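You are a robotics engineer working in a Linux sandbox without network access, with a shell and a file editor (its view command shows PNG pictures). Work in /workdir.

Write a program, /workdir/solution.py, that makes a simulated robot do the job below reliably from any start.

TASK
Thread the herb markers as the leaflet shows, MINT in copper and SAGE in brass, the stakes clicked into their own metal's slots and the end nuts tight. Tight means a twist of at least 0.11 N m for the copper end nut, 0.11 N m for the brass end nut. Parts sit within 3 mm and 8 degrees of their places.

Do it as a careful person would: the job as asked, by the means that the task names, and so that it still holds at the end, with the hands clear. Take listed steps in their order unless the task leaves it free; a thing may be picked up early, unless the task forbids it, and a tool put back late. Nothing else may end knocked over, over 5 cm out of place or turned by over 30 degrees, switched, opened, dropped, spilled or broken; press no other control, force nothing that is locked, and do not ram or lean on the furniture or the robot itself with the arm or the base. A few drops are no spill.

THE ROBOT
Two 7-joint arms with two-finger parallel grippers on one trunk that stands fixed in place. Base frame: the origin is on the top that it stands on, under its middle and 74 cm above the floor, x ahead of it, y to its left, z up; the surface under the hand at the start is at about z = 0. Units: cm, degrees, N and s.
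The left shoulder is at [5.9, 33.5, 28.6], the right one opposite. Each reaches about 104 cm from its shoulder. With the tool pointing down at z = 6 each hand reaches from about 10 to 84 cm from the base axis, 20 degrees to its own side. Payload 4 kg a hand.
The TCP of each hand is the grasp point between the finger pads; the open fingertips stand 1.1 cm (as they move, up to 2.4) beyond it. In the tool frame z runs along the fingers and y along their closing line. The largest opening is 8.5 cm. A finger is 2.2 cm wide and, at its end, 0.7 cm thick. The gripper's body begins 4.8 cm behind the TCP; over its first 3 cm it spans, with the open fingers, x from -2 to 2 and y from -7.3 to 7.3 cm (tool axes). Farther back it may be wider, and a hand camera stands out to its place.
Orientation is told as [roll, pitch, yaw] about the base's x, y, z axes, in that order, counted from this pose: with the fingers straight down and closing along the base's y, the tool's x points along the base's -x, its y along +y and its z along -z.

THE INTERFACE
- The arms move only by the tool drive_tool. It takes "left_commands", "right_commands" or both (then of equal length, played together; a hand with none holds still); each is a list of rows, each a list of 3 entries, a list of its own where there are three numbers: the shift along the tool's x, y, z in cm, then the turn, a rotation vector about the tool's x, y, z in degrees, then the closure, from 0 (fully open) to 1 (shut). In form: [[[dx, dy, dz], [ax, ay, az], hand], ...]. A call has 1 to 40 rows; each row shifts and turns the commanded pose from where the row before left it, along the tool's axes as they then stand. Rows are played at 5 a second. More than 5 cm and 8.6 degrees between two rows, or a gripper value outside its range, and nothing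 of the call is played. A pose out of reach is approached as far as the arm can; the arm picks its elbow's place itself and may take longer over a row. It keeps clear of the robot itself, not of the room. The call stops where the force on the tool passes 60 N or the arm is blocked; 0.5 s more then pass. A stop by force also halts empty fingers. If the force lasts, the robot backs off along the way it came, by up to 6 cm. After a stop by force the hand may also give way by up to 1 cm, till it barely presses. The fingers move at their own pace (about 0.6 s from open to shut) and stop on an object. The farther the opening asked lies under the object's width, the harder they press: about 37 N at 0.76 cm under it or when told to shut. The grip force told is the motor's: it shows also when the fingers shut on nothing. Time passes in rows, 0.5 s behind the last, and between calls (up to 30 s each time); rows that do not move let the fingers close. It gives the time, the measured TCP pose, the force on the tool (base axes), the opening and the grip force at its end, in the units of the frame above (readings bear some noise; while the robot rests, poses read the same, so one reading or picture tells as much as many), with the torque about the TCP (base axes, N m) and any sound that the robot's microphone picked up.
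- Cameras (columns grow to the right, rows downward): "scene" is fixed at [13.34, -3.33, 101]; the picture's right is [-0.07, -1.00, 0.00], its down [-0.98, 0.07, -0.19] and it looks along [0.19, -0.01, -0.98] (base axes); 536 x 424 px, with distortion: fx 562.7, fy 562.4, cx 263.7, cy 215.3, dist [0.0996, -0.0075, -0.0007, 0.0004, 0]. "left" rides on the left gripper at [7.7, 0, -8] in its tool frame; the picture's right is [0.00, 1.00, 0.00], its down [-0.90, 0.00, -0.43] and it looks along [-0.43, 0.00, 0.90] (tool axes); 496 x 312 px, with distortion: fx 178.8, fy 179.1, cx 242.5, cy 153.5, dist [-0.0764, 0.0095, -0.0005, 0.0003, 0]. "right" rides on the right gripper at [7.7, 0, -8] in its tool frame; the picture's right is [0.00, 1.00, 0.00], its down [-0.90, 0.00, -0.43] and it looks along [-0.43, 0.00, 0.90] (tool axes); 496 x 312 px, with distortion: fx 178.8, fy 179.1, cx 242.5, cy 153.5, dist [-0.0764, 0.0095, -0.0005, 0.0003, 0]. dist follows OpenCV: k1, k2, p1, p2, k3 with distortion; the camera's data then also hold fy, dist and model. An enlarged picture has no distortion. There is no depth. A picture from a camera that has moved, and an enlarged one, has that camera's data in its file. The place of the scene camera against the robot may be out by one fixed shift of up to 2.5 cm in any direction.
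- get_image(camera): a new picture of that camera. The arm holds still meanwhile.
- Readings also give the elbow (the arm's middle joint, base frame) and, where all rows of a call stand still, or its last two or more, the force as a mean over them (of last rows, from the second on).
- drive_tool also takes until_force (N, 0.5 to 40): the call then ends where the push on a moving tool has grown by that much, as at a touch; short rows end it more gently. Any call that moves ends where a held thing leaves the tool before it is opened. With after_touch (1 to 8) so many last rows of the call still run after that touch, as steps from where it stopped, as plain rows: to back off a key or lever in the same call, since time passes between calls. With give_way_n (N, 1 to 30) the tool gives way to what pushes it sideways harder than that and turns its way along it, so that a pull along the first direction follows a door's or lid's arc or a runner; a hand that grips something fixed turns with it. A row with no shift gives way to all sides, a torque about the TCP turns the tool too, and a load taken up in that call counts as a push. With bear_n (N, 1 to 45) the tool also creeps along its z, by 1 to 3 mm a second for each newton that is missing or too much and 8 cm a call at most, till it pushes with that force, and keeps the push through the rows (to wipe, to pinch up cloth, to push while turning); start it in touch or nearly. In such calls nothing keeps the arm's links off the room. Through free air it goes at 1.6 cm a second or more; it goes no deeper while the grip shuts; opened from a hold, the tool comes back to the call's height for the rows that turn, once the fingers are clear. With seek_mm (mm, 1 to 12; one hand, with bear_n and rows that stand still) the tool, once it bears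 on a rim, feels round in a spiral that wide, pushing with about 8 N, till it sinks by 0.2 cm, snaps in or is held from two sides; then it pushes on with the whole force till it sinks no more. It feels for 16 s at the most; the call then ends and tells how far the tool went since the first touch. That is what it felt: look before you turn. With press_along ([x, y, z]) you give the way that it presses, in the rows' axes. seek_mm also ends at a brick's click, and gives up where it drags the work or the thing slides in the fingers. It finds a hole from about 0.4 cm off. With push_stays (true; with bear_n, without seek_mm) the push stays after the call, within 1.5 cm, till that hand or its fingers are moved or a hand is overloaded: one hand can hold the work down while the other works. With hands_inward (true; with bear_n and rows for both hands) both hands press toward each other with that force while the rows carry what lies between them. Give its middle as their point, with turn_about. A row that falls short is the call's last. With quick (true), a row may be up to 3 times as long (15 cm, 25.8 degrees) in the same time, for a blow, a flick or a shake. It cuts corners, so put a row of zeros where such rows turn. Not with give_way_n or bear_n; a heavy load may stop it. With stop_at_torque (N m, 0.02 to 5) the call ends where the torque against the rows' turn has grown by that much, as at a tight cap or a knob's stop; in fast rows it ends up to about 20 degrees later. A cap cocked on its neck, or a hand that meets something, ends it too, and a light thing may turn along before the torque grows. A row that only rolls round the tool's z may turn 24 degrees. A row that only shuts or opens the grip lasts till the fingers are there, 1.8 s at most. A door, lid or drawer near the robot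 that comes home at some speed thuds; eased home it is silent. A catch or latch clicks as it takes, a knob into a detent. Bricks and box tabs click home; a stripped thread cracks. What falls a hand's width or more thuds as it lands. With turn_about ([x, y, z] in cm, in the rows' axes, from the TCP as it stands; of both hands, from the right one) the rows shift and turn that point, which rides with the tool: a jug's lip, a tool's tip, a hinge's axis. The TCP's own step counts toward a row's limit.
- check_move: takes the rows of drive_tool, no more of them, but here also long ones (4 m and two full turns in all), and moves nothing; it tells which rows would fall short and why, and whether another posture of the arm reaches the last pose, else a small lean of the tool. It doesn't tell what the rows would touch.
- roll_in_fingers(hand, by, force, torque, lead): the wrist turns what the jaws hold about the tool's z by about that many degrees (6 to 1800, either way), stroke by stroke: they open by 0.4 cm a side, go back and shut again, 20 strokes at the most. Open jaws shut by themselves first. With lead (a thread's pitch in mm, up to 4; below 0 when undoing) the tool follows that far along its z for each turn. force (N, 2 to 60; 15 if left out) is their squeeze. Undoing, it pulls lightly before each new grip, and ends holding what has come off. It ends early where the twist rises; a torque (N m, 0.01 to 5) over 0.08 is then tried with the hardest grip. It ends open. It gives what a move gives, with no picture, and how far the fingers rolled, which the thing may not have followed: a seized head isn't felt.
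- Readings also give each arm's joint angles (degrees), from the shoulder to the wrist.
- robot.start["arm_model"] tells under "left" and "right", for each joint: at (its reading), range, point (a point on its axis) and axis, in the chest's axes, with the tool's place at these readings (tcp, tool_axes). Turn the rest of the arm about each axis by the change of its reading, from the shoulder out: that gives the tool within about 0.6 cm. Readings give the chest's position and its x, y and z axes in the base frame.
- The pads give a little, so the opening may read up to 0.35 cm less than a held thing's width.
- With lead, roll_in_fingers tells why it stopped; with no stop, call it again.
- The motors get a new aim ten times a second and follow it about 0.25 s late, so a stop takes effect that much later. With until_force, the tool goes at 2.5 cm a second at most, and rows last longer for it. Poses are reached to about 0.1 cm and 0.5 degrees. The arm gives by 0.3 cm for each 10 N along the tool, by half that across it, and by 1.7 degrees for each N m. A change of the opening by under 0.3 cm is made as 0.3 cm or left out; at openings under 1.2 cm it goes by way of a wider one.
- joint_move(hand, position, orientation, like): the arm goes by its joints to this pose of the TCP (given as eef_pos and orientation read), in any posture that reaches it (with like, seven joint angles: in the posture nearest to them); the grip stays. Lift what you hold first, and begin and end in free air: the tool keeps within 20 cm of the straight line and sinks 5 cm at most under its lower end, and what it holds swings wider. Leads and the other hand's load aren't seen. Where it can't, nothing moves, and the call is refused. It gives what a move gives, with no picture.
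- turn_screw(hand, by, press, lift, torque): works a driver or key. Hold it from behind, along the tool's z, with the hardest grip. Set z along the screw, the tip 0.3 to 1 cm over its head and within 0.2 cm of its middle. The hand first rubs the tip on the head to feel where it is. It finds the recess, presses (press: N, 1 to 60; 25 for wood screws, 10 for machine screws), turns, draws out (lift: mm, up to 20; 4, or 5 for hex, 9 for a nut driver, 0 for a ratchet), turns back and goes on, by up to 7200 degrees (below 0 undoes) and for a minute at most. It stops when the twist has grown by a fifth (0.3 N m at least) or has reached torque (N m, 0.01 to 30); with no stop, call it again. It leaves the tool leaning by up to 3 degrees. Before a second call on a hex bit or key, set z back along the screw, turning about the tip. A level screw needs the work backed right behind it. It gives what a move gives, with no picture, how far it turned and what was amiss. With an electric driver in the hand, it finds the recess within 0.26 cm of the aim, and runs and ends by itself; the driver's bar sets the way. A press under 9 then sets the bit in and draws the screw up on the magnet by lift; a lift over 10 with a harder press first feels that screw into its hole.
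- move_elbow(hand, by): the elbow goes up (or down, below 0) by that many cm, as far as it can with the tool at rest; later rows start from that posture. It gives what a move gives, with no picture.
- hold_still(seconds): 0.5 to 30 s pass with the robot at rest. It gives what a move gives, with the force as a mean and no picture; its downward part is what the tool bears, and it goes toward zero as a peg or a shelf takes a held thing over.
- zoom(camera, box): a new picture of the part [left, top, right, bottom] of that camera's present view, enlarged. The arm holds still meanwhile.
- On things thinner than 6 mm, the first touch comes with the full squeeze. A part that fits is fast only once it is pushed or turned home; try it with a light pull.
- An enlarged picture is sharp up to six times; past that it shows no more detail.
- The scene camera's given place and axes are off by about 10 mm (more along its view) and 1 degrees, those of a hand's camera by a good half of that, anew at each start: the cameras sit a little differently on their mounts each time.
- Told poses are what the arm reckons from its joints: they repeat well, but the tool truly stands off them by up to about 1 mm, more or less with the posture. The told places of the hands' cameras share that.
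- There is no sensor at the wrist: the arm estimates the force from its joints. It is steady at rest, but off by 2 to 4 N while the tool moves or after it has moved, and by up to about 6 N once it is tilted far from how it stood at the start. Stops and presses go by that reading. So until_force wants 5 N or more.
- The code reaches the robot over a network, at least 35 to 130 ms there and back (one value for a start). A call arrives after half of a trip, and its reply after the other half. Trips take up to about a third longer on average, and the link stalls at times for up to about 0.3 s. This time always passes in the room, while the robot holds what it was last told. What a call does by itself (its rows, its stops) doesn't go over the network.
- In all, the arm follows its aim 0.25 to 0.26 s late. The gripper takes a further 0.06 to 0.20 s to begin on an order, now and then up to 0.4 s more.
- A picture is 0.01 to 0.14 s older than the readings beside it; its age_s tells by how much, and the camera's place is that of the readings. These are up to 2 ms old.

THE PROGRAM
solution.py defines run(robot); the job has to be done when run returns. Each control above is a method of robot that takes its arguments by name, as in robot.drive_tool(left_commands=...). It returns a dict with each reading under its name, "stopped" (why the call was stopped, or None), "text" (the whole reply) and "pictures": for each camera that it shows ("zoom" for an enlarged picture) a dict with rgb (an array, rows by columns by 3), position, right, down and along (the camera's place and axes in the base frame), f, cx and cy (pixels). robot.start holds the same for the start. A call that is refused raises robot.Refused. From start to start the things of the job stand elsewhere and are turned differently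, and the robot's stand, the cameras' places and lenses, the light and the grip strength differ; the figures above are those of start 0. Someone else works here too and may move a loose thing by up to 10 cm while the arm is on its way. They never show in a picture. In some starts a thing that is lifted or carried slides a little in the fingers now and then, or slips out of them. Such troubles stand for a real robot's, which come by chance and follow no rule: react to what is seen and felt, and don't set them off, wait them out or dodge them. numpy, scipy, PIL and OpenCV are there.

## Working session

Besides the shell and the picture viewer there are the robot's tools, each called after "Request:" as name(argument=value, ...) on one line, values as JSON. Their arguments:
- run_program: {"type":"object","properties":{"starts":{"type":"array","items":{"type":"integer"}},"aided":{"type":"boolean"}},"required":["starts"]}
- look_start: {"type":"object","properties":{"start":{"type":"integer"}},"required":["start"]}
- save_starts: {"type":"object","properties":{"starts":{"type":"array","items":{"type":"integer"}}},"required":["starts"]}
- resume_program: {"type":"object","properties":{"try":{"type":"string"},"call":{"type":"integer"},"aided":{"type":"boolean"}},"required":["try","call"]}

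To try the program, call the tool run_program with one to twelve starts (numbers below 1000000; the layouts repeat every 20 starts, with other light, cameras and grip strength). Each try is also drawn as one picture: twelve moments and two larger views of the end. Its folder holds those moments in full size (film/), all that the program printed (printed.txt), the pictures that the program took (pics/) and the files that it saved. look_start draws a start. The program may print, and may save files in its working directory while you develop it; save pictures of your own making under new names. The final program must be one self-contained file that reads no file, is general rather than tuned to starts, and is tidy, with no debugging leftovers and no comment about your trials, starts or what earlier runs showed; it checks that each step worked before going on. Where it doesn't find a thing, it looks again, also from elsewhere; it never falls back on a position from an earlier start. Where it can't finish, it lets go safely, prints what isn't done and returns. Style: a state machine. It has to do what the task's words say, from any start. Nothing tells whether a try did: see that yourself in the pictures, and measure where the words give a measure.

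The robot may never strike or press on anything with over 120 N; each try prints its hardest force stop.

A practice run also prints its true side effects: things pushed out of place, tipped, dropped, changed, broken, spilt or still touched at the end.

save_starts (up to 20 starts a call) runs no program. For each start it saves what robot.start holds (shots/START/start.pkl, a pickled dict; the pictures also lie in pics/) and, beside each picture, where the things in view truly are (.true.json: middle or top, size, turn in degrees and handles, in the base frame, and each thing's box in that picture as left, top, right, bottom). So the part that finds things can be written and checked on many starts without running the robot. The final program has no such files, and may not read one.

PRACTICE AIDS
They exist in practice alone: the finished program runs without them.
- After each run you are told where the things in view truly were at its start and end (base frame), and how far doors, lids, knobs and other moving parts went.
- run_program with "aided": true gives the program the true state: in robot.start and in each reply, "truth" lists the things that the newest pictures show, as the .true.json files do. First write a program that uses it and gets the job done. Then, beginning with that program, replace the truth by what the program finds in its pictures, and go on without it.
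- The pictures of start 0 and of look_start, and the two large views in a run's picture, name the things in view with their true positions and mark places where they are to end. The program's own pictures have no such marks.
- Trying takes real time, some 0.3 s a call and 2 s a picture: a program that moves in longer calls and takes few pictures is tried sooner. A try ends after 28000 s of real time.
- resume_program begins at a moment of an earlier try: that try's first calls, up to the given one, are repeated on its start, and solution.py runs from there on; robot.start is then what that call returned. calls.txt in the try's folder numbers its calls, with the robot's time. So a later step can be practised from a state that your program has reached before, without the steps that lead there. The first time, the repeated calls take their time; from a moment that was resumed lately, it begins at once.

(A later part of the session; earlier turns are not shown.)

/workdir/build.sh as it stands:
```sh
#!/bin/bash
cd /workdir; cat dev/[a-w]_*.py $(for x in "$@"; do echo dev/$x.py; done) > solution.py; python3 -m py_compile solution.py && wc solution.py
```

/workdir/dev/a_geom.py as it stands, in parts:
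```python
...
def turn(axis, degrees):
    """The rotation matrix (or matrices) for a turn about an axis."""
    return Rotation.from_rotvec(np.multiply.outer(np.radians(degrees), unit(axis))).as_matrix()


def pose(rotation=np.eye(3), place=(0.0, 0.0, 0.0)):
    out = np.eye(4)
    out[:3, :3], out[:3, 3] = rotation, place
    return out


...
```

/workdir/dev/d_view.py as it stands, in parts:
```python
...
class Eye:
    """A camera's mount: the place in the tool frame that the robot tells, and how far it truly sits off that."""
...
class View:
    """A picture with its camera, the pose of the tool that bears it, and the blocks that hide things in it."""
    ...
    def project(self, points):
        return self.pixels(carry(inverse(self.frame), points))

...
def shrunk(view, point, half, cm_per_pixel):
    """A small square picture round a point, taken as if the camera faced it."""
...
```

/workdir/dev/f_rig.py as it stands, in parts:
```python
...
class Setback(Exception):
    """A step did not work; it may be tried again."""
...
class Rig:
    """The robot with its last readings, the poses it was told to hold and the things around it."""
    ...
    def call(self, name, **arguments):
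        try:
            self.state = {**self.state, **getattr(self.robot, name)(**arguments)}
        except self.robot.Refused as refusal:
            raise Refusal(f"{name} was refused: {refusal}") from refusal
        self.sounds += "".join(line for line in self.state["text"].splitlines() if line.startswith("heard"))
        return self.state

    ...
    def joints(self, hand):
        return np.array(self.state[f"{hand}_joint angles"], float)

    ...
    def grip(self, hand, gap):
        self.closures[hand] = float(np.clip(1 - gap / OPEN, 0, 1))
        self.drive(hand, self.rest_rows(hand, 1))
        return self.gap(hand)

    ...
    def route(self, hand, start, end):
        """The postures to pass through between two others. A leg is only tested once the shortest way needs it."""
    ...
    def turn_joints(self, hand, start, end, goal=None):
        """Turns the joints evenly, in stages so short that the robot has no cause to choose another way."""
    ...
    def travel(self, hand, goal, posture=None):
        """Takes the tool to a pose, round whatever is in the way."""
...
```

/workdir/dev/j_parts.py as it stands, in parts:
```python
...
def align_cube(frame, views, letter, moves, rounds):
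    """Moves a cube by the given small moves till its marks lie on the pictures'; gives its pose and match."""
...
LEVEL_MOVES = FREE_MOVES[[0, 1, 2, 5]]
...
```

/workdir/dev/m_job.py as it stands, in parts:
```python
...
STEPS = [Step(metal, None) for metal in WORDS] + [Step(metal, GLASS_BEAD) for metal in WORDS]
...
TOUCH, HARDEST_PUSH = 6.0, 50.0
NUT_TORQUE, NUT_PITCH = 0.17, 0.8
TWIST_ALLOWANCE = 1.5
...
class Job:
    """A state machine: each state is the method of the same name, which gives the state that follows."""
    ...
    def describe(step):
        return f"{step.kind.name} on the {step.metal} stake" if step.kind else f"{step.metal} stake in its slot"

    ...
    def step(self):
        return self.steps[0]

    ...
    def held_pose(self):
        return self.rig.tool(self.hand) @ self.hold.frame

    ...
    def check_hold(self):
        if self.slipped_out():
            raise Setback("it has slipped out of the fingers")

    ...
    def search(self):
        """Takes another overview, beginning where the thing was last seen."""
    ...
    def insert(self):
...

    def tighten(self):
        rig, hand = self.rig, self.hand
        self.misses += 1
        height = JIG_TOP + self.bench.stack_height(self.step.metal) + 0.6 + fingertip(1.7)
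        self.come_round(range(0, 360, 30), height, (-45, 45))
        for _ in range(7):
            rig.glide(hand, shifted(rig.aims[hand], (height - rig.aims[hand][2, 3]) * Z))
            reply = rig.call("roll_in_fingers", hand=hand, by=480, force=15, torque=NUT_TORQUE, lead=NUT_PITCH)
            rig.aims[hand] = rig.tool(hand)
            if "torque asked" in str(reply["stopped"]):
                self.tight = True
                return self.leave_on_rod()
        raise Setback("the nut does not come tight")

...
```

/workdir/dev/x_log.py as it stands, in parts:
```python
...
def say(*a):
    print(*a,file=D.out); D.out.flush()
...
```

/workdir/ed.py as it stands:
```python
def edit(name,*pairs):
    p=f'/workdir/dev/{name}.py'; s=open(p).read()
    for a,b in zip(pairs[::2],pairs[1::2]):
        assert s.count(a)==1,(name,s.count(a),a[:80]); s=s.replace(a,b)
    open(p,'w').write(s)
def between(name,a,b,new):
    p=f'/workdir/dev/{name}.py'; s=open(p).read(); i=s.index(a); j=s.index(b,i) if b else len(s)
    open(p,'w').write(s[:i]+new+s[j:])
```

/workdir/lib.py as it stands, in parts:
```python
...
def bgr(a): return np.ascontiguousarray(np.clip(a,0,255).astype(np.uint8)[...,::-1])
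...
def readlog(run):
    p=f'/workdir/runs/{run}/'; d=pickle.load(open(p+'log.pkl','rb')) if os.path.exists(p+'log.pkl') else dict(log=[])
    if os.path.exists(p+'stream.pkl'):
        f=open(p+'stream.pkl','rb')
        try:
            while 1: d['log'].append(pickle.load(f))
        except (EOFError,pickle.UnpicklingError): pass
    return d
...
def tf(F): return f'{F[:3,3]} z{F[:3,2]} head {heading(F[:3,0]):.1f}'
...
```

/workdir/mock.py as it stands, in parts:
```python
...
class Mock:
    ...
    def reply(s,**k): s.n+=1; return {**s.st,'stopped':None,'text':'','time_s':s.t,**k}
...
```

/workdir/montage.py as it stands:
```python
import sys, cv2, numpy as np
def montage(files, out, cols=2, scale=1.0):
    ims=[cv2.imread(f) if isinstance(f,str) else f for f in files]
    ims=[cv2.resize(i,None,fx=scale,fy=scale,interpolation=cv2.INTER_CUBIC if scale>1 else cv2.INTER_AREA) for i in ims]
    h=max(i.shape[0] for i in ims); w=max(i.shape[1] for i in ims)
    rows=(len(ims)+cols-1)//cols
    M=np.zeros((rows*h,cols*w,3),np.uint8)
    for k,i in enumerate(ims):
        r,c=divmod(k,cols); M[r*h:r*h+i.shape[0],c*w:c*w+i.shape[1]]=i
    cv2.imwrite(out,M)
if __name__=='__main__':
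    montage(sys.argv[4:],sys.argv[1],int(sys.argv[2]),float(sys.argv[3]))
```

Request:
run_program(starts=[0,21,22,24,25,26,43,47,49], aided=true)

```text
start 0: the program ran to its end; ended at 1168 s after 483 calls; force stops 0; side effects: none; picture: runs/022_start0/film.png
truly, at the start (base frame, cm): threading jig middle [38.7, -6.2, 3.7], turned 1.0 degrees; round glass bead middle [48.5, -35.2, 1.4], turned 125.0 degrees; teal letter bead middle [38.1, 18.9, 1.7], turned 172.0 degrees; pink letter bead middle [31.5, 16.4, 1.7], turned 53.0 degrees; yellow letter bead middle [33.8, 6.4, 1.3], turned 43.0 degrees; red letter bead middle [28.1, 22.8, 1.7], turned 85.0 degrees; round glass bead middle [37.9, -18.6, 0.6], turned -98.0 degrees; blue letter bead middle [46.9, 6.8, 0.9], turned 118.0 degrees; green letter bead middle [32.1, 11.6, 1.7], turned -154.0 degrees; orange letter bead middle [36.8, 15.0, 1.7], turned -122.0 degrees; purple letter bead middle [34.5, 27.4, 1.7], turned 97.0 degrees; copper marker stake middle [38.0, -23.5, 2.8], turned -90.0 degrees; copper end nut middle [43.4, -18.7, 0.9], turned -30.0 degrees; brass marker stake middle [38.0, -29.0, 2.8], turned -90.0 degrees; brass end nut middle [25.5, -29.9, 0.9], turned 120.0 degrees; white letter bead middle [42.4, 15.9, 1.7], turned -87.0 degrees
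truly, at the end (base frame, cm): threading jig middle [38.7, -6.2, 3.7], turned 1.0 degrees; round glass bead middle [43.3, -6.1, 9.2], turned -168.0 degrees; teal letter bead middle [34.2, -6.3, 10.7], turned -178.0 degrees; pink letter bead middle [34.2, -6.2, 12.5], turned 92.0 degrees; yellow letter bead middle [34.2, -6.3, 14.3], turned 1.0 degrees; red letter bead middle [34.3, -6.2, 16.1], turned 91.0 degrees; round glass bead middle [34.3, -6.3, 9.2], turned -68.0 degrees; blue letter bead middle [43.2, -6.1, 10.7], turned 92.0 degrees; green letter bead middle [43.2, -6.2, 12.5], turned -89.0 degrees; orange letter bead middle [43.2, -6.1, 14.3], turned -89.0 degrees; purple letter bead middle [43.2, -6.2, 16.1], turned 91.0 degrees; copper marker stake middle [34.2, -6.2, 9.5], turned 3.0 degrees; copper end nut middle [34.2, -6.2, 17.9], turned -88.0 degrees; brass marker stake middle [43.2, -6.1, 9.5], turned 1.0 degrees; brass end nut middle [43.2, -6.1, 17.9], turned 116.0 degrees; teal t-shirt middle [43.0, -53.7, 3.2], its own corners (two of the hem, then the upper outer ends) [[43.5, -61.6, 0.1], [42.6, -54.4, 0.1], [52.8, -48.7, 0.1], [35.3, -59.2, 0.1]], the middle of its top edge [45.2, -45.3, 0.5], 20% lying open
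PICK_PART: the fingers did not close on the glass bead

start 21: the program ran to its end; ended at 1353 s after 584 calls; force stops 0; side effects: none; picture: runs/022_start21/film.png
truly, at the start (base frame, cm): threading jig middle [27.6, -6.2, 3.7], turned 82.0 degrees; round glass bead middle [21.2, -33.1, 1.4], turned 96.0 degrees; teal letter bead middle [22.9, 29.2, 1.7], turned 6.0 degrees; pink letter bead middle [29.2, 10.3, 1.7], turned -99.0 degrees; yellow letter bead middle [20.7, 13.2, 1.7], turned -41.0 degrees; red letter bead middle [15.1, 29.5, 0.9], turned 77.0 degrees; round glass bead middle [21.1, -18.6, 0.6], turned 133.0 degrees; blue letter bead middle [32.3, 24.9, 1.7], turned 2.0 degrees; green letter bead middle [27.4, 19.3, 1.7], turned 120.0 degrees; orange letter bead middle [18.1, 21.5, 1.7], turned -6.0 degrees; purple letter bead middle [37.3, 23.1, 1.2], turned 24.0 degrees; copper marker stake middle [28.0, -23.5, 2.8], turned -90.0 degrees; copper end nut middle [35.5, -33.6, 1.7], turned -143.0 degrees; brass marker stake middle [28.0, -29.0, 2.8], turned -90.0 degrees; brass end nut middle [25.6, -38.4, 1.7], turned -51.0 degrees; leaflet middle [52.4, 4.5, 13.3], turned -89.0 degrees
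truly, at the end (base frame, cm): threading jig middle [27.6, -6.3, 3.7], turned 82.0 degrees; round glass bead middle [28.2, -1.8, 9.2], turned 53.0 degrees; teal letter bead middle [27.0, -10.7, 10.7], turned -97.0 degrees; pink letter bead middle [27.0, -10.8, 12.5], turned -97.0 degrees; yellow letter bead middle [27.0, -10.7, 14.3], turned -7.0 degrees; red letter bead middle [27.0, -10.7, 16.1], turned -98.0 degrees; round glass bead middle [27.0, -10.7, 9.2], turned 79.0 degrees; blue letter bead middle [28.1, -1.8, 10.7], turned -8.0 degrees; green letter bead middle [28.2, -1.8, 12.5], turned 84.0 degrees; orange letter bead middle [28.1, -1.8, 14.3], turned -97.0 degrees; purple letter bead middle [28.2, -1.8, 16.1], turned -5.0 degrees; copper marker stake middle [26.9, -10.7, 9.5], turned 83.0 degrees; copper end nut middle [26.9, -10.7, 17.9], turned 81.0 degrees; brass marker stake middle [28.2, -1.8, 9.5], turned 82.0 degrees; brass end nut middle [28.2, -1.8, 17.9], turned 164.0 degrees; purple cloth middle [41.8, 43.3, 1.6], its own corners [[38.3, 54.5, 0.1], [32.9, 41.1, 1.3], [39.1, 27.6, 2.2], [52.8, 45.7, 0.1]], 37% lying open

start 22: the program ran to its end; ended at 1450 s after 643 calls; force stops 0; side effects: none; picture: runs/022_start22/film.png
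truly, at the start (base frame, cm): threading jig middle [23.5, -5.4, 3.7], turned -136.0 degrees; round glass bead middle [18.8, -33.2, 1.4], turned 25.0 degrees; teal letter bead middle [33.6, 20.0, 0.9], turned 70.0 degrees; pink letter bead middle [20.2, 19.5, 1.7], turned -95.0 degrees; yellow letter bead middle [28.5, 25.7, 1.7], turned -163.0 degrees; red letter bead middle [25.2, 21.1, 1.7], turned -96.0 degrees; round glass bead middle [16.7, -39.8, 1.4], turned -180.0 degrees; blue letter bead middle [13.6, 10.0, 1.7], turned -137.0 degrees; green letter bead middle [24.1, 30.9, 1.2], turned -161.0 degrees; orange letter bead middle [22.0, 14.9, 1.7], turned -117.0 degrees; purple letter bead middle [11.7, 13.6, 0.9], turned -4.0 degrees; copper marker stake middle [23.0, -23.5, 2.8], turned -90.0 degrees; copper end nut middle [20.8, -38.3, 1.7], turned 6.0 degrees; brass marker stake middle [23.0, -29.0, 2.8], turned -90.0 degrees; brass end nut middle [21.1, -17.9, 0.8], turned -11.0 degrees; leaflet middle [46.8, -0.1, 13.3], turned -90.0 degrees
truly, at the end (base frame, cm): threading jig middle [23.7, -5.7, 3.7], turned -135.0 degrees; round glass bead middle [20.5, -8.8, 9.2], turned 38.0 degrees; teal letter bead middle [26.9, -2.4, 10.7], turned 136.0 degrees; pink letter bead middle [26.8, -2.5, 12.5], turned -43.0 degrees; yellow letter bead middle [26.9, -2.5, 14.3], turned -134.0 degrees; red letter bead middle [26.9, -2.5, 16.1], turned -45.0 degrees; round glass bead middle [26.8, -2.4, 9.2], turned -14.0 degrees; blue letter bead middle [20.4, -8.8, 10.7], turned -134.0 degrees; green letter bead middle [20.4, -8.8, 12.5], turned 46.0 degrees; orange letter bead middle [20.5, -8.8, 14.3], turned -135.0 degrees; purple letter bead middle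 [20.4, -8.8, 16.1], turned 45.0 degrees; copper marker stake middle [26.8, -2.5, 9.5], turned 45.0 degrees; copper end nut middle [26.8, -2.5, 17.9], turned -150.0 degrees; brass marker stake middle [20.5, -8.9, 9.5], turned 45.0 degrees; brass end nut middle [20.5, -8.9, 17.9], turned 19.0 degrees; purple cloth middle [36.7, 43.4, 1.6], its own corners [[33.3, 54.6, 0.1], [27.9, 41.1, 1.3], [34.1, 27.6, 2.2], [47.8, 45.7, 0.1]], 37% lying open
PICK_PART: the fingers did not close on the glass bead
PICK_PART: it has slipped out of the fingers

start 24: the program ran to its end; ended at 1310 s after 574 calls; force stops 0; side effects: none; picture: runs/022_start24/film.png
truly, at the start (base frame, cm): threading jig middle [29.8, -10.7, 3.7], turned 164.0 degrees; round glass bead middle [16.1, -23.7, 0.6], turned 12.0 degrees; teal letter bead middle [37.1, 6.7, 0.9], turned -100.0 degrees; pink letter bead middle [26.9, 10.7, 1.7], turned -98.0 degrees; yellow letter bead middle [37.4, 17.9, 0.9], turned 32.0 degrees; red letter bead middle [26.9, 16.4, 1.7], turned -109.0 degrees; round glass bead middle [23.8, -34.5, 1.4], turned -112.0 degrees; blue letter bead middle [21.2, 10.5, 1.7], turned -6.0 degrees; green letter bead middle [20.1, 27.3, 1.7], turned -26.0 degrees; orange letter bead middle [16.9, 11.1, 1.3], turned 49.0 degrees; purple letter bead middle [17.1, 19.2, 1.4], turned -139.0 degrees; copper marker stake middle [28.3, -25.1, 2.8], turned -90.0 degrees; copper end nut middle [34.3, -41.2, 1.7], turned -32.0 degrees; brass marker stake middle [28.3, -30.6, 2.8], turned -90.0 degrees; brass end nut middle [43.1, -34.7, 0.8], turned -145.0 degrees; leaflet middle [52.0, -6.1, 13.3], turned -91.0 degrees
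truly, at the end (base frame, cm): threading jig middle [29.7, -10.7, 3.7], turned 164.0 degrees; round glass bead middle [34.1, -12.0, 9.2], turned 85.0 degrees; teal letter bead middle [34.0, -12.0, 10.7], turned -105.0 degrees; pink letter bead middle [34.1, -11.9, 12.5], turned -105.0 degrees; yellow letter bead middle [34.0, -12.0, 14.3], turned -16.0 degrees; red letter bead middle [34.1, -11.9, 16.1], turned -105.0 degrees; round glass bead middle [25.4, -9.5, 9.2], turned -52.0 degrees; blue letter bead middle [25.4, -9.6, 10.7], turned -15.0 degrees; green letter bead middle [25.5, -9.5, 12.5], turned -16.0 degrees; orange letter bead middle [25.4, -9.6, 14.3], turned 164.0 degrees; purple letter bead middle [25.4, -9.6, 16.1], turned -105.0 degrees; copper marker stake middle [34.0, -12.0, 9.5], turned -16.0 degrees; copper end nut middle [34.0, -12.0, 17.9], turned 158.0 degrees; brass marker stake middle [25.4, -9.5, 9.5], turned -15.0 degrees; brass end nut middle [25.4, -9.5, 17.9], turned 87.0 degrees; purple cloth middle [41.7, 43.4, 1.6], its own corners [[38.3, 54.6, 0.1], [32.9, 41.1, 1.3], [39.1, 27.6, 2.2], [52.8, 45.7, 0.1]], 37% lying open

start 25: the program ran to its end; ended at 1519 s after 694 calls; force stops 0; side effects: none; picture: runs/022_start25/film.png
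truly, at the start (base frame, cm): threading jig middle [25.1, -1.9, 3.7], turned -52.0 degrees; round glass bead middle [18.4, -27.7, 1.4], turned -69.0 degrees; teal letter bead middle [28.6, 32.6, 1.7], turned 36.0 degrees; pink letter bead middle [23.7, 34.0, 1.7], turned 62.0 degrees; yellow letter bead middle [24.4, 14.7, 1.7], turned -157.0 degrees; red letter bead middle [38.1, 16.5, 0.9], turned -71.0 degrees; round glass bead middle [15.6, -15.9, 0.9], turned 90.0 degrees; blue letter bead middle [17.5, 11.2, 0.9], turned -144.0 degrees; green letter bead middle [16.4, 19.5, 0.9], turned -62.0 degrees; orange letter bead middle [20.9, 23.7, 1.7], turned 125.0 degrees; purple letter bead middle [19.4, 14.9, 1.7], turned -108.0 degrees; copper marker stake middle [28.0, -18.5, 2.8], turned -90.0 degrees; copper end nut middle [29.1, -36.6, 0.8], turned -177.0 degrees; brass marker stake middle [28.0, -24.0, 2.8], turned -90.0 degrees; brass end nut middle [22.0, -33.4, 1.7], turned 75.0 degrees; leaflet middle [51.9, 1.6, 13.3], turned -91.0 degrees
truly, at the end (base frame, cm): threading jig middle [25.1, -1.9, 3.7], turned -52.0 degrees; round glass bead middle [27.8, -5.5, 9.2], turned -93.0 degrees; teal letter bead middle [22.4, 1.6, 10.7], turned -51.0 degrees; pink letter bead middle [22.4, 1.7, 12.5], turned -141.0 degrees; yellow letter bead middle [22.4, 1.6, 14.3], turned -142.0 degrees; red letter bead middle [22.4, 1.6, 16.1], turned -53.0 degrees; round glass bead middle [22.3, 1.6, 9.2], turned -132.0 degrees; blue letter bead middle [27.9, -5.5, 10.7], turned -140.0 degrees; green letter bead middle [27.9, -5.6, 12.5], turned -51.0 degrees; orange letter bead middle [27.9, -5.5, 14.3], turned 130.0 degrees; purple letter bead middle [27.9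, -5.5, 16.1], turned -50.0 degrees; copper marker stake middle [22.4, 1.6, 9.5], turned -52.0 degrees; copper end nut middle [22.4, 1.6, 17.9], turned 135.0 degrees; brass marker stake middle [27.9, -5.5, 9.5], turned -52.0 degrees; brass end nut middle [27.9, -5.5, 17.9], turned -19.0 degrees; teal t-shirt middle [33.0, -48.7, 3.2], its own corners (two of the hem, then the upper outer ends) [[33.4, -56.6, 0.1], [32.6, -49.4, 0.1], [42.8, -43.8, 0.1], [25.3, -54.2, 0.1]], the middle of its top edge [35.2, -40.3, 0.5], 20% lying open
FIND_PART: the left arm finds no pose for its next move
PICK_PART: it has slipped out of the fingers
THREAD: it has slipped out of the fingers

start 26: the program ran to its end; ended at 1243 s after 537 calls; force stops 0; side effects: none; picture: runs/022_start26/film.png
truly, at the start (base frame, cm): threading jig middle [35.1, -7.4, 3.7], turned -97.0 degrees; round glass bead middle [34.7, -39.4, 1.4], turned -30.0 degrees; teal letter bead middle [31.4, 26.1, 1.7], turned -123.0 degrees; pink letter bead middle [21.7, 14.7, 0.9], turned 72.0 degrees; yellow letter bead middle [42.9, 10.8, 0.9], turned -80.0 degrees; red letter bead middle [31.4, 5.5, 0.9], turned -33.0 degrees; round glass bead middle [20.1, -25.3, 0.9], turned 77.0 degrees; blue letter bead middle [25.3, 6.3, 0.9], turned -170.0 degrees; green letter bead middle [34.6, 31.0, 0.9], turned -56.0 degrees; orange letter bead middle [24.2, 28.6, 1.7], turned 155.0 degrees; purple letter bead middle [25.7, 13.9, 1.7], turned 1.0 degrees; copper marker stake middle [33.0, -23.5, 2.8], turned -90.0 degrees; copper end nut middle [30.0, -32.4, 1.7], turned -75.0 degrees; brass marker stake middle [33.0, -29.0, 2.8], turned -90.0 degrees; brass end nut middle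 [42.1, -39.9, 1.7], turned -104.0 degrees; grey letter bead middle [37.4, 10.7, 1.7], turned -80.0 degrees
truly, at the end (base frame, cm): threading jig middle [35.1, -7.4, 3.7], turned -97.0 degrees; round glass bead middle [34.5, -11.9, 9.2], turned -16.0 degrees; teal letter bead middle [35.8, -2.9, 10.7], turned 174.0 degrees; pink letter bead middle [35.7, -3.0, 12.5], turned 83.0 degrees; yellow letter bead middle [35.7, -2.9, 14.3], turned -7.0 degrees; red letter bead middle [35.7, -3.0, 16.1], turned -8.0 degrees; round glass bead middle [35.7, -3.0, 9.2], turned 180.0 degrees; blue letter bead middle [34.6, -11.8, 10.7], turned -97.0 degrees; green letter bead middle [34.5, -11.9, 12.5], turned -97.0 degrees; orange letter bead middle [34.6, -11.9, 14.3], turned 173.0 degrees; purple letter bead middle [34.6, -11.9, 16.1], turned -10.0 degrees; copper marker stake middle [35.7, -2.9, 9.5], turned 83.0 degrees; copper end nut middle [35.7, -2.9, 17.9], turned -28.0 degrees; brass marker stake middle [34.6, -11.9, 9.5], turned 83.0 degrees; brass end nut middle [34.6, -11.9, 17.9], turned 151.0 degrees; purple cloth middle [46.7, 43.4, 1.6], its own corners [[43.3, 54.6, 0.1], [37.9, 41.1, 1.3], [44.1, 27.6, 2.2], [57.8, 45.7, 0.1]], 37% lying open

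start 43: the program ran to its end; ended at 1299 s after 557 calls; force stops 0; side effects: none; picture: runs/022_start43/film.png
truly, at the start (base frame, cm): threading jig middle [30.3, 0.3, 3.7], turned 54.0 degrees; round glass bead middle [42.3, -36.2, 0.6], turned 81.0 degrees; teal letter bead middle [39.4, 25.6, 1.7], turned -124.0 degrees; pink letter bead middle [20.9, 28.4, 0.9], turned -100.0 degrees; yellow letter bead middle [33.9, 30.0, 1.7], turned -174.0 degrees; red letter bead middle [25.4, 19.5, 1.7], turned -17.0 degrees; round glass bead middle [26.0, -36.4, 0.6], turned -95.0 degrees; blue letter bead middle [26.5, 15.2, 1.7], turned 168.0 degrees; green letter bead middle [35.1, 36.7, 0.9], turned 177.0 degrees; orange letter bead middle [25.3, 36.1, 0.9], turned 155.0 degrees; purple letter bead middle [32.5, 21.2, 1.7], turned -51.0 degrees; copper marker stake middle [33.0, -18.5, 2.8], turned -90.0 degrees; copper end nut middle [24.0, -29.9, 1.7], turned -153.0 degrees; brass marker stake middle [33.0, -24.0, 2.8], turned -90.0 degrees; brass end nut middle [24.3, -13.6, 0.9], turned -146.0 degrees; leaflet middle [57.4, 0.7, 13.3], turned -90.0 degrees
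truly, at the end (base frame, cm): threading jig middle [30.3, 0.3, 3.7], turned 54.0 degrees; round glass bead middle [32.9, 3.9, 9.2], turned 154.0 degrees; teal letter bead middle [27.7, -3.4, 10.7], turned -125.0 degrees; pink letter bead middle [27.7, -3.3, 12.5], turned 54.0 degrees; yellow letter bead middle [27.7, -3.4, 14.3], turned 144.0 degrees; red letter bead middle [27.7, -3.3, 16.1], turned -37.0 degrees; round glass bead middle [27.7, -3.4, 9.2], turned -29.0 degrees; blue letter bead middle [32.9, 4.0, 10.7], turned -126.0 degrees; green letter bead middle [32.9, 3.9, 12.5], turned 144.0 degrees; orange letter bead middle [32.9, 3.9, 14.3], turned 54.0 degrees; purple letter bead middle [32.9, 3.9, 16.1], turned -36.0 degrees; copper marker stake middle [27.6, -3.3, 9.5], turned 54.0 degrees; copper end nut middle [27.6, -3.3, 17.9], turned 4.0 degrees; brass marker stake middle [33.0, 3.9, 9.5], turned 54.0 degrees; brass end nut middle [33.0, 3.9, 17.9], turned 148.0 degrees; teal t-shirt middle [38.0, -48.7, 3.2], its own corners (two of the hem, then the upper outer ends) [[38.5, -56.6, 0.1], [37.6, -49.4, 0.1], [47.8, -43.7, 0.1], [30.3, -54.2, 0.1]], the middle of its top edge [40.2, -40.3, 0.5], 20% lying open

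start 47: the program ran to its end; ended at 1298 s after 561 calls; force stops 0; side effects: none; picture: runs/022_start47/film.png
truly, at the start (base frame, cm): threading jig middle [39.2, 0.6, 3.7], turned -156.0 degrees; round glass bead middle [43.8, -13.9, 0.6], turned 57.0 degrees; teal letter bead middle [45.7, 24.3, 1.7], turned -138.0 degrees; pink letter bead middle [26.6, 21.3, 0.9], turned 84.0 degrees; yellow letter bead middle [31.7, 15.8, 1.7], turned -78.0 degrees; red letter bead middle [27.6, 13.3, 1.4], turned -122.0 degrees; round glass bead middle [35.4, -15.0, 0.9], turned 177.0 degrees; blue letter bead middle [39.3, 9.8, 0.9], turned 13.0 degrees; green letter bead middle [38.7, 29.6, 1.7], turned -166.0 degrees; orange letter bead middle [34.5, 22.6, 1.7], turned 17.0 degrees; purple letter bead middle [34.6, 32.9, 1.7], turned 88.0 degrees; copper marker stake middle [38.6, -19.4, 2.8], turned -90.0 degrees; copper end nut middle [26.1, -18.4, 0.9], turned -3.0 degrees; brass marker stake middle [38.6, -24.9, 2.8], turned -90.0 degrees; brass end nut middle [42.5, -28.9, 1.7], turned 168.0 degrees; leaflet middle [62.4, -6.7, 13.3], turned -87.0 degrees
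truly, at the end (base frame, cm): threading jig middle [39.3, 0.5, 3.7], turned -156.0 degrees; round glass bead middle [35.2, -1.2, 9.2], turned 92.0 degrees; teal letter bead middle [43.5, 2.4, 10.7], turned -154.0 degrees; pink letter bead middle [43.3, 2.4, 12.5], turned 25.0 degrees; yellow letter bead middle [43.4, 2.4, 14.3], turned -65.0 degrees; red letter bead middle [43.4, 2.3, 16.1], turned -66.0 degrees; round glass bead middle [43.4, 2.4, 9.2], turned 77.0 degrees; blue letter bead middle [35.2, -1.3, 10.7], turned 25.0 degrees; green letter bead middle [35.2, -1.3, 12.5], turned -155.0 degrees; orange letter bead middle [35.2, -1.2, 14.3], turned 25.0 degrees; purple letter bead middle [35.2, -1.2, 16.1], turned 25.0 degrees; copper marker stake middle [43.4, 2.4, 9.5], turned 24.0 degrees; copper end nut middle [43.4, 2.4, 17.9], turned 18.0 degrees; brass marker stake middle [35.2, -1.3, 9.5], turned 24.0 degrees; brass end nut middle [35.2, -1.3, 17.9], turned 95.0 degrees; teal t-shirt middle [43.0, -48.7, 3.2], its own corners (two of the hem, then the upper outer ends) [[43.4, -56.6, 0.1], [42.6, -49.4, 0.1], [52.8, -43.8, 0.1], [35.3, -54.2, 0.1]], the middle of its top edge [45.2, -40.3, 0.5], 20% lying open

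start 49: the program ran to its end; ended at 1216 s after 540 calls; force stops 0; side effects: none; picture: runs/022_start49/film.png
truly, at the start (base frame, cm): threading jig middle [28.9, -2.1, 3.7], turned -19.0 degrees; teal letter bead middle [16.5, 28.6, 1.2], turned 126.0 degrees; pink letter bead middle [23.3, 28.4, 1.7], turned -91.0 degrees; yellow letter bead middle [18.3, 16.1, 1.7], turned 53.0 degrees; red letter bead middle [16.7, 20.0, 1.2], turned 0.0 degrees; round glass bead middle [39.3, -41.1, 0.6], turned 166.0 degrees; blue letter bead middle [27.8, 12.6, 1.7], turned 16.0 degrees; green letter bead middle [28.3, 16.3, 1.7], turned 27.0 degrees; orange letter bead middle [23.8, 22.7, 1.7], turned 26.0 degrees; purple letter bead middle [22.2, 17.1, 1.7], turned -36.0 degrees; copper marker stake middle [28.0, -23.5, 2.8], turned -90.0 degrees; copper end nut middle [28.4, -37.9, 1.7], turned 14.0 degrees; brass marker stake middle [28.0, -29.0, 2.8], turned -90.0 degrees; brass end nut middle [23.0, -33.1, 1.7], turned 116.0 degrees; leaflet middle [53.1, -7.7, 13.3], turned -90.0 degrees; green bead board middle [27.9, -30.0, 1.3], turned -90.0 degrees
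truly, at the end (base frame, cm): threading jig middle [28.9, -2.1, 3.7], turned -19.0 degrees; round glass bead middle [33.2, -3.5, 9.2], turned 126.0 degrees; teal letter bead middle [24.6, -0.7, 10.7], turned -107.0 degrees; pink letter bead middle [24.6, -0.6, 12.5], turned -108.0 degrees; yellow letter bead middle [24.6, -0.6, 14.3], turned 72.0 degrees; red letter bead middle [24.6, -0.6, 16.1], turned 72.0 degrees; round glass bead middle [24.6, -0.6, 9.2], turned -122.0 degrees; blue letter bead middle [33.2, -3.6, 10.7], turned 72.0 degrees; green letter bead middle [33.1, -3.6, 12.5], turned 72.0 degrees; orange letter bead middle [33.1, -3.5, 14.3], turned -19.0 degrees; purple letter bead middle [33.1, -3.5, 16.1], turned -18.0 degrees; copper marker stake middle [24.6, -0.7, 9.5], turned -18.0 degrees; copper end nut middle [24.6, -0.7, 17.9], turned 79.0 degrees; brass marker stake middle [33.2, -3.6, 9.5], turned -19.0 degrees; brass end nut middle [33.2, -3.6, 17.9], turned -118.0 degrees; purple cloth middle [41.7, 43.4, 1.6], its own corners [[38.3, 54.6, 0.1], [32.9, 41.1, 1.3], [39.1, 27.6, 2.2], [52.8, 45.7, 0.1]], 37% lying open
```

```bash
cd /workdir && python3 summ.py 022 | cut -c1-600; grep -h "roll_in_fingers" runs/022_start{0,24}/trace.txt | cut -c1-20,110-250 | sed 's/head pan[^|]*|//'
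```

```text
022_start0: |CuSt |BrSt seek[0.01,-0.01,-6.02] |gl
   [PICK_PART@126: the fingers did not close on the glass bead] search@134 |gl |E |T |G |N |A |I slid@319(THRE [0.06, 0.02, 0.17] 1.6) |S |M |CuNut |BrNut set_down@434 |
   peak MB 339 cpu 143
022_start21: |CuSt |BrSt swung@106[-0.37, 0.07, 0.07] |gl |gl set_down@173 |E |T set_down@240 |G |N |A set_down@329 slid@349(THRE [-0.02, 0.0, 0.26] 1.2) |I |S |M set_down@426 set_down@447 |CuNut |BrNut set_down@533 |
   peak MB 336 cpu 159
022_start22: |CuSt |BrSt seek[0.25,-0.04,-0.29] |gl set_down@139 |gl
   [PICK_PART@174: the fingers did not close on the glass bead] search@182 |E |T set_down@258 set_down@276 |G slid@312(PICK [0.09, 0.01, -0.23] 11.6) |N |A |I |S set_down@421 |M |CuNut set_down@492 |BrNut set_down@555
   <#575 4] head pan, tilt: [-1.1, 66.9] | stopped in row 4 (right hand): the held thing left the tool; the commanded pose i>
   [PICK_PART@567: it has slipped out of the fingers] search@577 set_down@591 |
   peak MB 338 cpu 194
022_start24: |CuSt |BrSt |gl set_down@141 |gl set_down@187 |E |T |G set_down@279 |N |A |I |S set_down@395 |M |CuNut |BrNut set_down@503 set_down@522 |
   peak MB 337 cpu 171
022_start25: |CuSt seek[-0.21,-0.04,-6.14] |BrSt |gl set_down@137 |gl set_down@180 |E |T |G set_down@273 |N set_down@316 |A set_down@359 |I |S |M set_down@457 set_down@476 slid@476(SET_ [-0.08, 0.02, 0.31] 0.5) |CuNut set_down@529 set_down@549
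   [FIND_PART@557: the left arm finds no pose for its next move] search@557
   <#575 5] stopped in row 4 (right hand): the held thing left the tool; the commanded pose is now the measured one>
   [PICK_PART@567: it has slipped out of the fingers] search@577 |BrNut set_down@629
   <#649 6] heard: thud | stopped (right hand): the held thing left the tool; the commanded pose is now the measured one>
   [THREAD@647: it has slipped out of the fingers] search@649 |
   peak MB 338 cpu 222
022_start26: |CuSt |BrSt |gl set_down@137 |gl |E |T slid@229(THRE [-0.02, 0.01, 0.23] 0.4) |G |N |A |I set_down@334 |S slid@377(THRE [-0.04, -0.01, 0.19] 1.7) |M search@394 set_down@411 set_down@429 |CuNut |BrNut |
   peak MB 337 cpu 157
022_start43: |CuSt |BrSt |gl set_down@143 |gl |E |T |G set_down@256 |N set_down@301 |A set_down@347 |I |S |M |CuNut set_down@466 |BrNut |
   peak MB 340 cpu 151
022_start47: |CuSt |BrSt |gl set_down@141 set_down@161 |gl |E set_down@231 set_down@251 |T |G |N set_down@343 |A |I |S |M |CuNut |BrNut |
   peak MB 337 cpu 165
022_start49: |CuSt |BrSt |gl |gl |E |T slid@213(PICK [0.37, -0.02, 0.05] 4.6) set_down@221 |G |N set_down@288 |A |I |S |M set_down@409 |CuNut |BrNut set_down@490 |
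   peak MB 336 cpu 146
  #411 t=775 roll_in8] z[-0.01 -0.01 -1.  ] yaw -120 gap 2.52 F[-0.4  1.2  1.6] fingers rolled: 480.0 | strokes: 5
  #413 t=810 roll_in5] z[-0.01 -0.01 -1.  ] yaw 120 gap 2.48 F[1.2 0.6 0. ] fingers rolled: 480.0 | strokes: 4
  #415 t=853 roll_in5] z[-0.01 -0.01 -1.  ] yaw 179 gap 2.52 F[-0.6  0.8  0.8] fingers rolled: 480.0 | strokes: 4
  #417 t=895 roll_in ] z[-0.01 -0.01 -1.  ] yaw 159 gap 2.48 F[-0.1  1.1 -0.5] fingers rolled: 429.0 | strokes: 5 | stopped: the twist at the wrist rose to the t
  #471 t=1015 roll_i9 ] z[-0.  0. -1.] yaw 30 gap 2.55 F[1.  0.2 0.5] fingers rolled: 480.0 | strokes: 4
  #473 t=1060 roll_i85] z[-0.01  0.01 -1.  ] yaw 90 gap 2.59 F[-0.1  1.2  0.3] fingers rolled: 480.0 | strokes: 4
  #475 t=1106 roll_i9 ] z[-0.01  0.01 -1.  ] yaw 150 gap 2.52 F[-0.6  0.8  0.8] fingers rolled: 480.0 | strokes: 5
  #477 t=1158 roll_i93] z[-0.01  0.02 -1.  ] yaw 94 gap 2.48 F[1.3 0.5 0.8] fingers rolled: 455.0 | strokes: 6 | stopped: the twist at the wrist rose to the torq
  #480 t=872 roll_in9.79] z[ 0.  0. -1.] yaw -150 gap 2.56 F[ 2.1  0.9 -0.6] fingers rolled: 480.0 | strokes: 4
  #482 t=908 roll_in9.87] z[ 0.01 -0.01 -1.  ] yaw 90 gap 2.56 F[ 1.1  0.6 -0.9] fingers rolled: 480.0 | strokes: 4
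  #484 t=952 roll_in9.89] z[ 0.01 -0.   -1.  ] yaw 150 gap 2.52 F[ 1.4 -0.2  0.2] fingers rolled: 480.0 | strokes: 4
  #486 t=994 roll_in9.81] z[ 0. -0. -1.] yaw 135 gap 2.52 F[ 2.3 -0.4  0.5] fingers rolled: 426.0 | strokes: 5 | stopped: the twist at the wrist rose to the torq
  #560 t=1173 roll_i66] z[-0.  0. -1.] yaw -120 gap 2.59 F[ 1.5 -0.1 -0.4] fingers rolled: 480.0 | strokes: 5
  #562 t=1208 roll_i92] z[-0.  0. -1.] yaw 120 gap 2.52 F[1.4 1.4 0.1] fingers rolled: 480.0 | strokes: 4
  #564 t=1252 roll_i85] z[-0.01  0.01 -1.  ] yaw 180 gap 2.52 F[1.5 0.2 0.1] fingers rolled: 480.0 | strokes: 4
  #566 t=1301 roll_i96] z[-0.01  0.01 -1.  ] yaw 155 gap 2.52 F[ 2.6 -0.7 -0.6] fingers rolled: 435.0 | strokes: 6 | stopped: the twist at the wrist rose to the 
```

View /workdir/runs/022_start25/film.png

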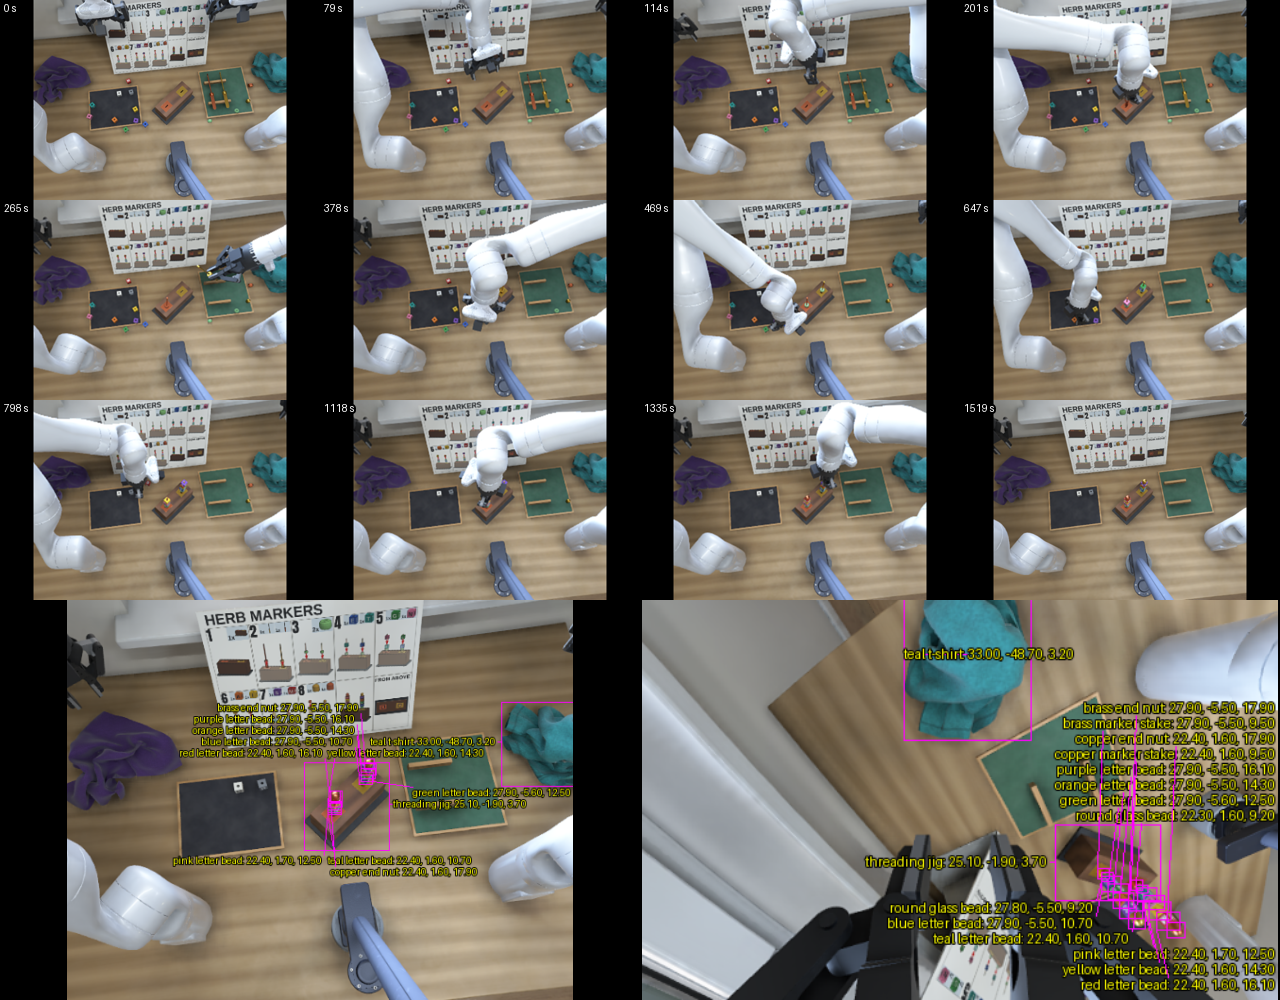

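```bash
cd /workdir && cat > t56.py <<'EOF'
# t56.py NNN : the last CHECK zoom of each cube step, per try
from lib import *
import sys,re
rows=[]
for p in sorted(glob.glob(f'/workdir/runs/{sys.argv[1]}_start*'),key=lambda p:int(re.search(r'start(\d+)',p)[1])):
    L=open(p+'/trace.txt').read().split('\n'); want={}; cur=None
    for l in L:
        m=re.match(r'== (\w+) after #(\d+) t=(\d+) : ?(.*)',l)
        if m: cur=(m[1],m[4][:6])
        m=re.match(r'  #(\d+) zoom',l)
        if m and cur and cur[0]=='CHECK' and cur[1][1:]==' bead': want[cur[1][0]]=int(m[1])
    d=readlog(p.split('/')[-1]); ims={l['n']:l for l in d['log']}; row=[]
    for c in 'MINTSAGE':
        if c not in want: row.append(np.zeros((110,110,3),np.uint8)); continue
        l=ims[want[c]]; v=View(l['pic'],Eye(l['mount']),l['tool']); v.eye.error=l['eye']; P=l['drawn'][-1][1][:3,3]
        s=shrunk(v,P,1.7,1.7/54.6); up=s.project(np.array([P,P+Z])); a=np.degrees(np.arctan2(*(up[1]-up[0])*(1,-1)))
        row.append(cv2.warpAffine(bgr(s.rgb),cv2.getRotationMatrix2D((54,54),a,1),(110,110)))
    rows.append(np.hstack(row))
cv2.imwrite('v/m.png',np.vstack(rows))
EOF
python3 t56.py 022
```

```text
(no output)
```

View /workdir/v/m.png

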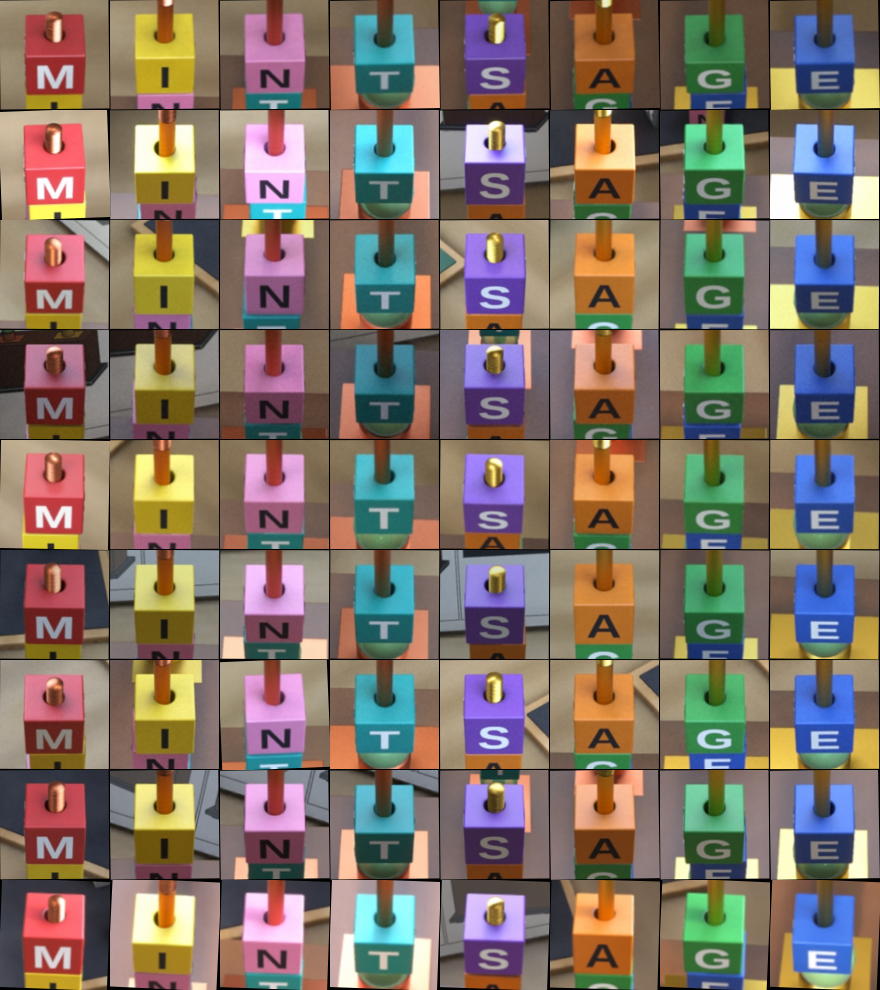

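```bash
cd /workdir && cat > t57.py <<'EOF'
from lib import *
import sys,re
for p in sorted(glob.glob(f'/workdir/runs/02[12]_start*'),key=lambda p:int(re.search(r'start(\d+)',p)[1])):
    L=open(p+'/trace.txt').read().split('\n'); want={}; cur=None
    for l in L:
        m=re.match(r'== (\w+) after #(\d+) t=(\d+) : ?(.*)',l)
        if m: cur=(m[1],m[4][:6])
        m=re.match(r'  #(\d+) zoom',l)
        if m and cur and cur[0]=='CHECK' and cur[1][1:]==' bead': want[cur[1][0]]=int(m[1])
    d=readlog(p.split('/')[-1]); ims={l['n']:l for l in d['log']}; out=[]
    for c in 'SEG':
        if c not in want or 'drawn' not in ims[want[c]]: continue
        l=ims[want[c]]; v=View(l['pic'],Eye(l['mount']),l['tool']); v.eye.error=l['eye']; F=l['drawn'][-1][1]; s=shrunk(v,F[:3,3],3,.04)
        out.append(c+' %.3f/%.3f'%tuple(align_cube(G,[s],c,LEVEL_MOVES,8)[1] for G in(F,F@pose(turn(X,180)))))
    print(p.split('/')[-1],*out)
EOF
python3 t57.py
cat > dev/x_drop.py <<'EOF'


# ======== dev: forced drops
import random
class DR: left={}; rng=None
_travel=Rig.travel
def carry_to(self,goal,posture):
    rig,h=self.rig,self.hand; key=(len(self.steps),self.hold.width<1)
    if DR.rng is None: DR.rng=random.Random(int(abs(self.bench.jig[0,3])*1000))
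    if key not in DR.left: DR.left[key]=1 if DR.rng.random()<(DROP_STAKE if not self.step.kind else DROP_PART) else 0
    if DR.left[key]:
        DR.left[key]-=1; stops=[rig.joints(h),*rig.route(h,rig.joints(h),posture),posture]
        f=DR.rng.random()*(len(stops)-1); k=int(f); mid=stops[k]+(f-k)*(stops[k+1]-stops[k])
        for s in stops[1:k+1]+[mid]: rig.turn_joints(h,rig.joints(h),s)
        say('  FORCED DROP',self.describe(self.step),'at',tf(self.held_pose()))
        rig.grip(h,self.hold.width+1.5); rig.call('hold_still',seconds=2); rig.grip(h,0); self.setbacks-=1
        raise Setback('forced drop')
    rig.travel(h,goal,posture); self.check_hold()
Job.carry_to=carry_to
EOF
cat > dev/x_ds.py <<'EOF'
DROP_STAKE,DROP_PART=0.6,0.0
STEPS[2:]=[]
EOF
cat > dev/x_dp.py <<'EOF'
DROP_STAKE,DROP_PART=0.0,0.8
EOF
cat > /tmp/e.py <<'EOF'
import sys; sys.path.insert(0,'/workdir')
from ed import *
edit('m_job','''        for _ in range(7):
''','''        turned = 0
        for _ in range(8):
''','''            if "torque asked" in str(reply["stopped"]):
''','''            turned += reply["fingers rolled"]
            if "torque asked" in str(reply["stopped"]) and (turned > 360 * NUT_TURNS or reply["fingers rolled"] < 45):
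''','NUT_TORQUE, NUT_PITCH = 0.17, 0.8','NUT_TORQUE, NUT_PITCH, NUT_TURNS = 0.17, 0.8, 4.5',
'''    def tighten(self):
''','''    def tighten(self):
        """Screws the nut down. If it seems tight before it has had its turns, it is tried once more."""
''')
EOF
python3 /tmp/e.py; ./build.sh x_log x_drop x_ds
```

```text
021_start0 S 0.857/0.845 E 0.844/0.749 G 0.856/0.795
022_start0 S 0.835/0.823 E 0.845/0.756 G 0.855/0.794
021_start8 S 0.845/0.832 E 0.848/0.746 G 0.865/0.792
021_start20 S 0.847/0.836 E 0.836/0.733 G 0.868/0.805
021_start21 S 0.891/0.872 E 0.845/0.746 G 0.853/0.788
022_start21 S 0.874/0.861 E 0.847/0.747 G 0.851/0.783
021_start22 E 0.834/0.743 G 0.870/0.791
022_start22 S 0.847/0.839 E 0.833/0.743 G 0.861/0.786
021_start24 S 0.879/0.871 E 0.842/0.752 G 0.844/0.781
022_start24 S 0.887/0.872 E 0.841/0.752 G 0.844/0.780
021_start25 S 0.882/0.871 E 0.844/0.750 G 0.860/0.802
022_start25 S 0.880/0.867 E 0.842/0.752 G 0.851/0.795
021_start26 E 0.845/0.755
022_start26 S 0.899/0.890 E 0.845/0.755 G 0.857/0.793
021_start29 S 0.875/0.865 E 0.833/0.741 G 0.852/0.792
022_start43 S 0.844/0.830 E 0.834/0.741 G 0.867/0.797
022_start47 S 0.892/0.881 E 0.844/0.744 G 0.861/0.795
022_start49 S 0.916/0.904 E 0.839/0.754 G 0.837/0.774
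  2490  15028 127794 solution.py
```

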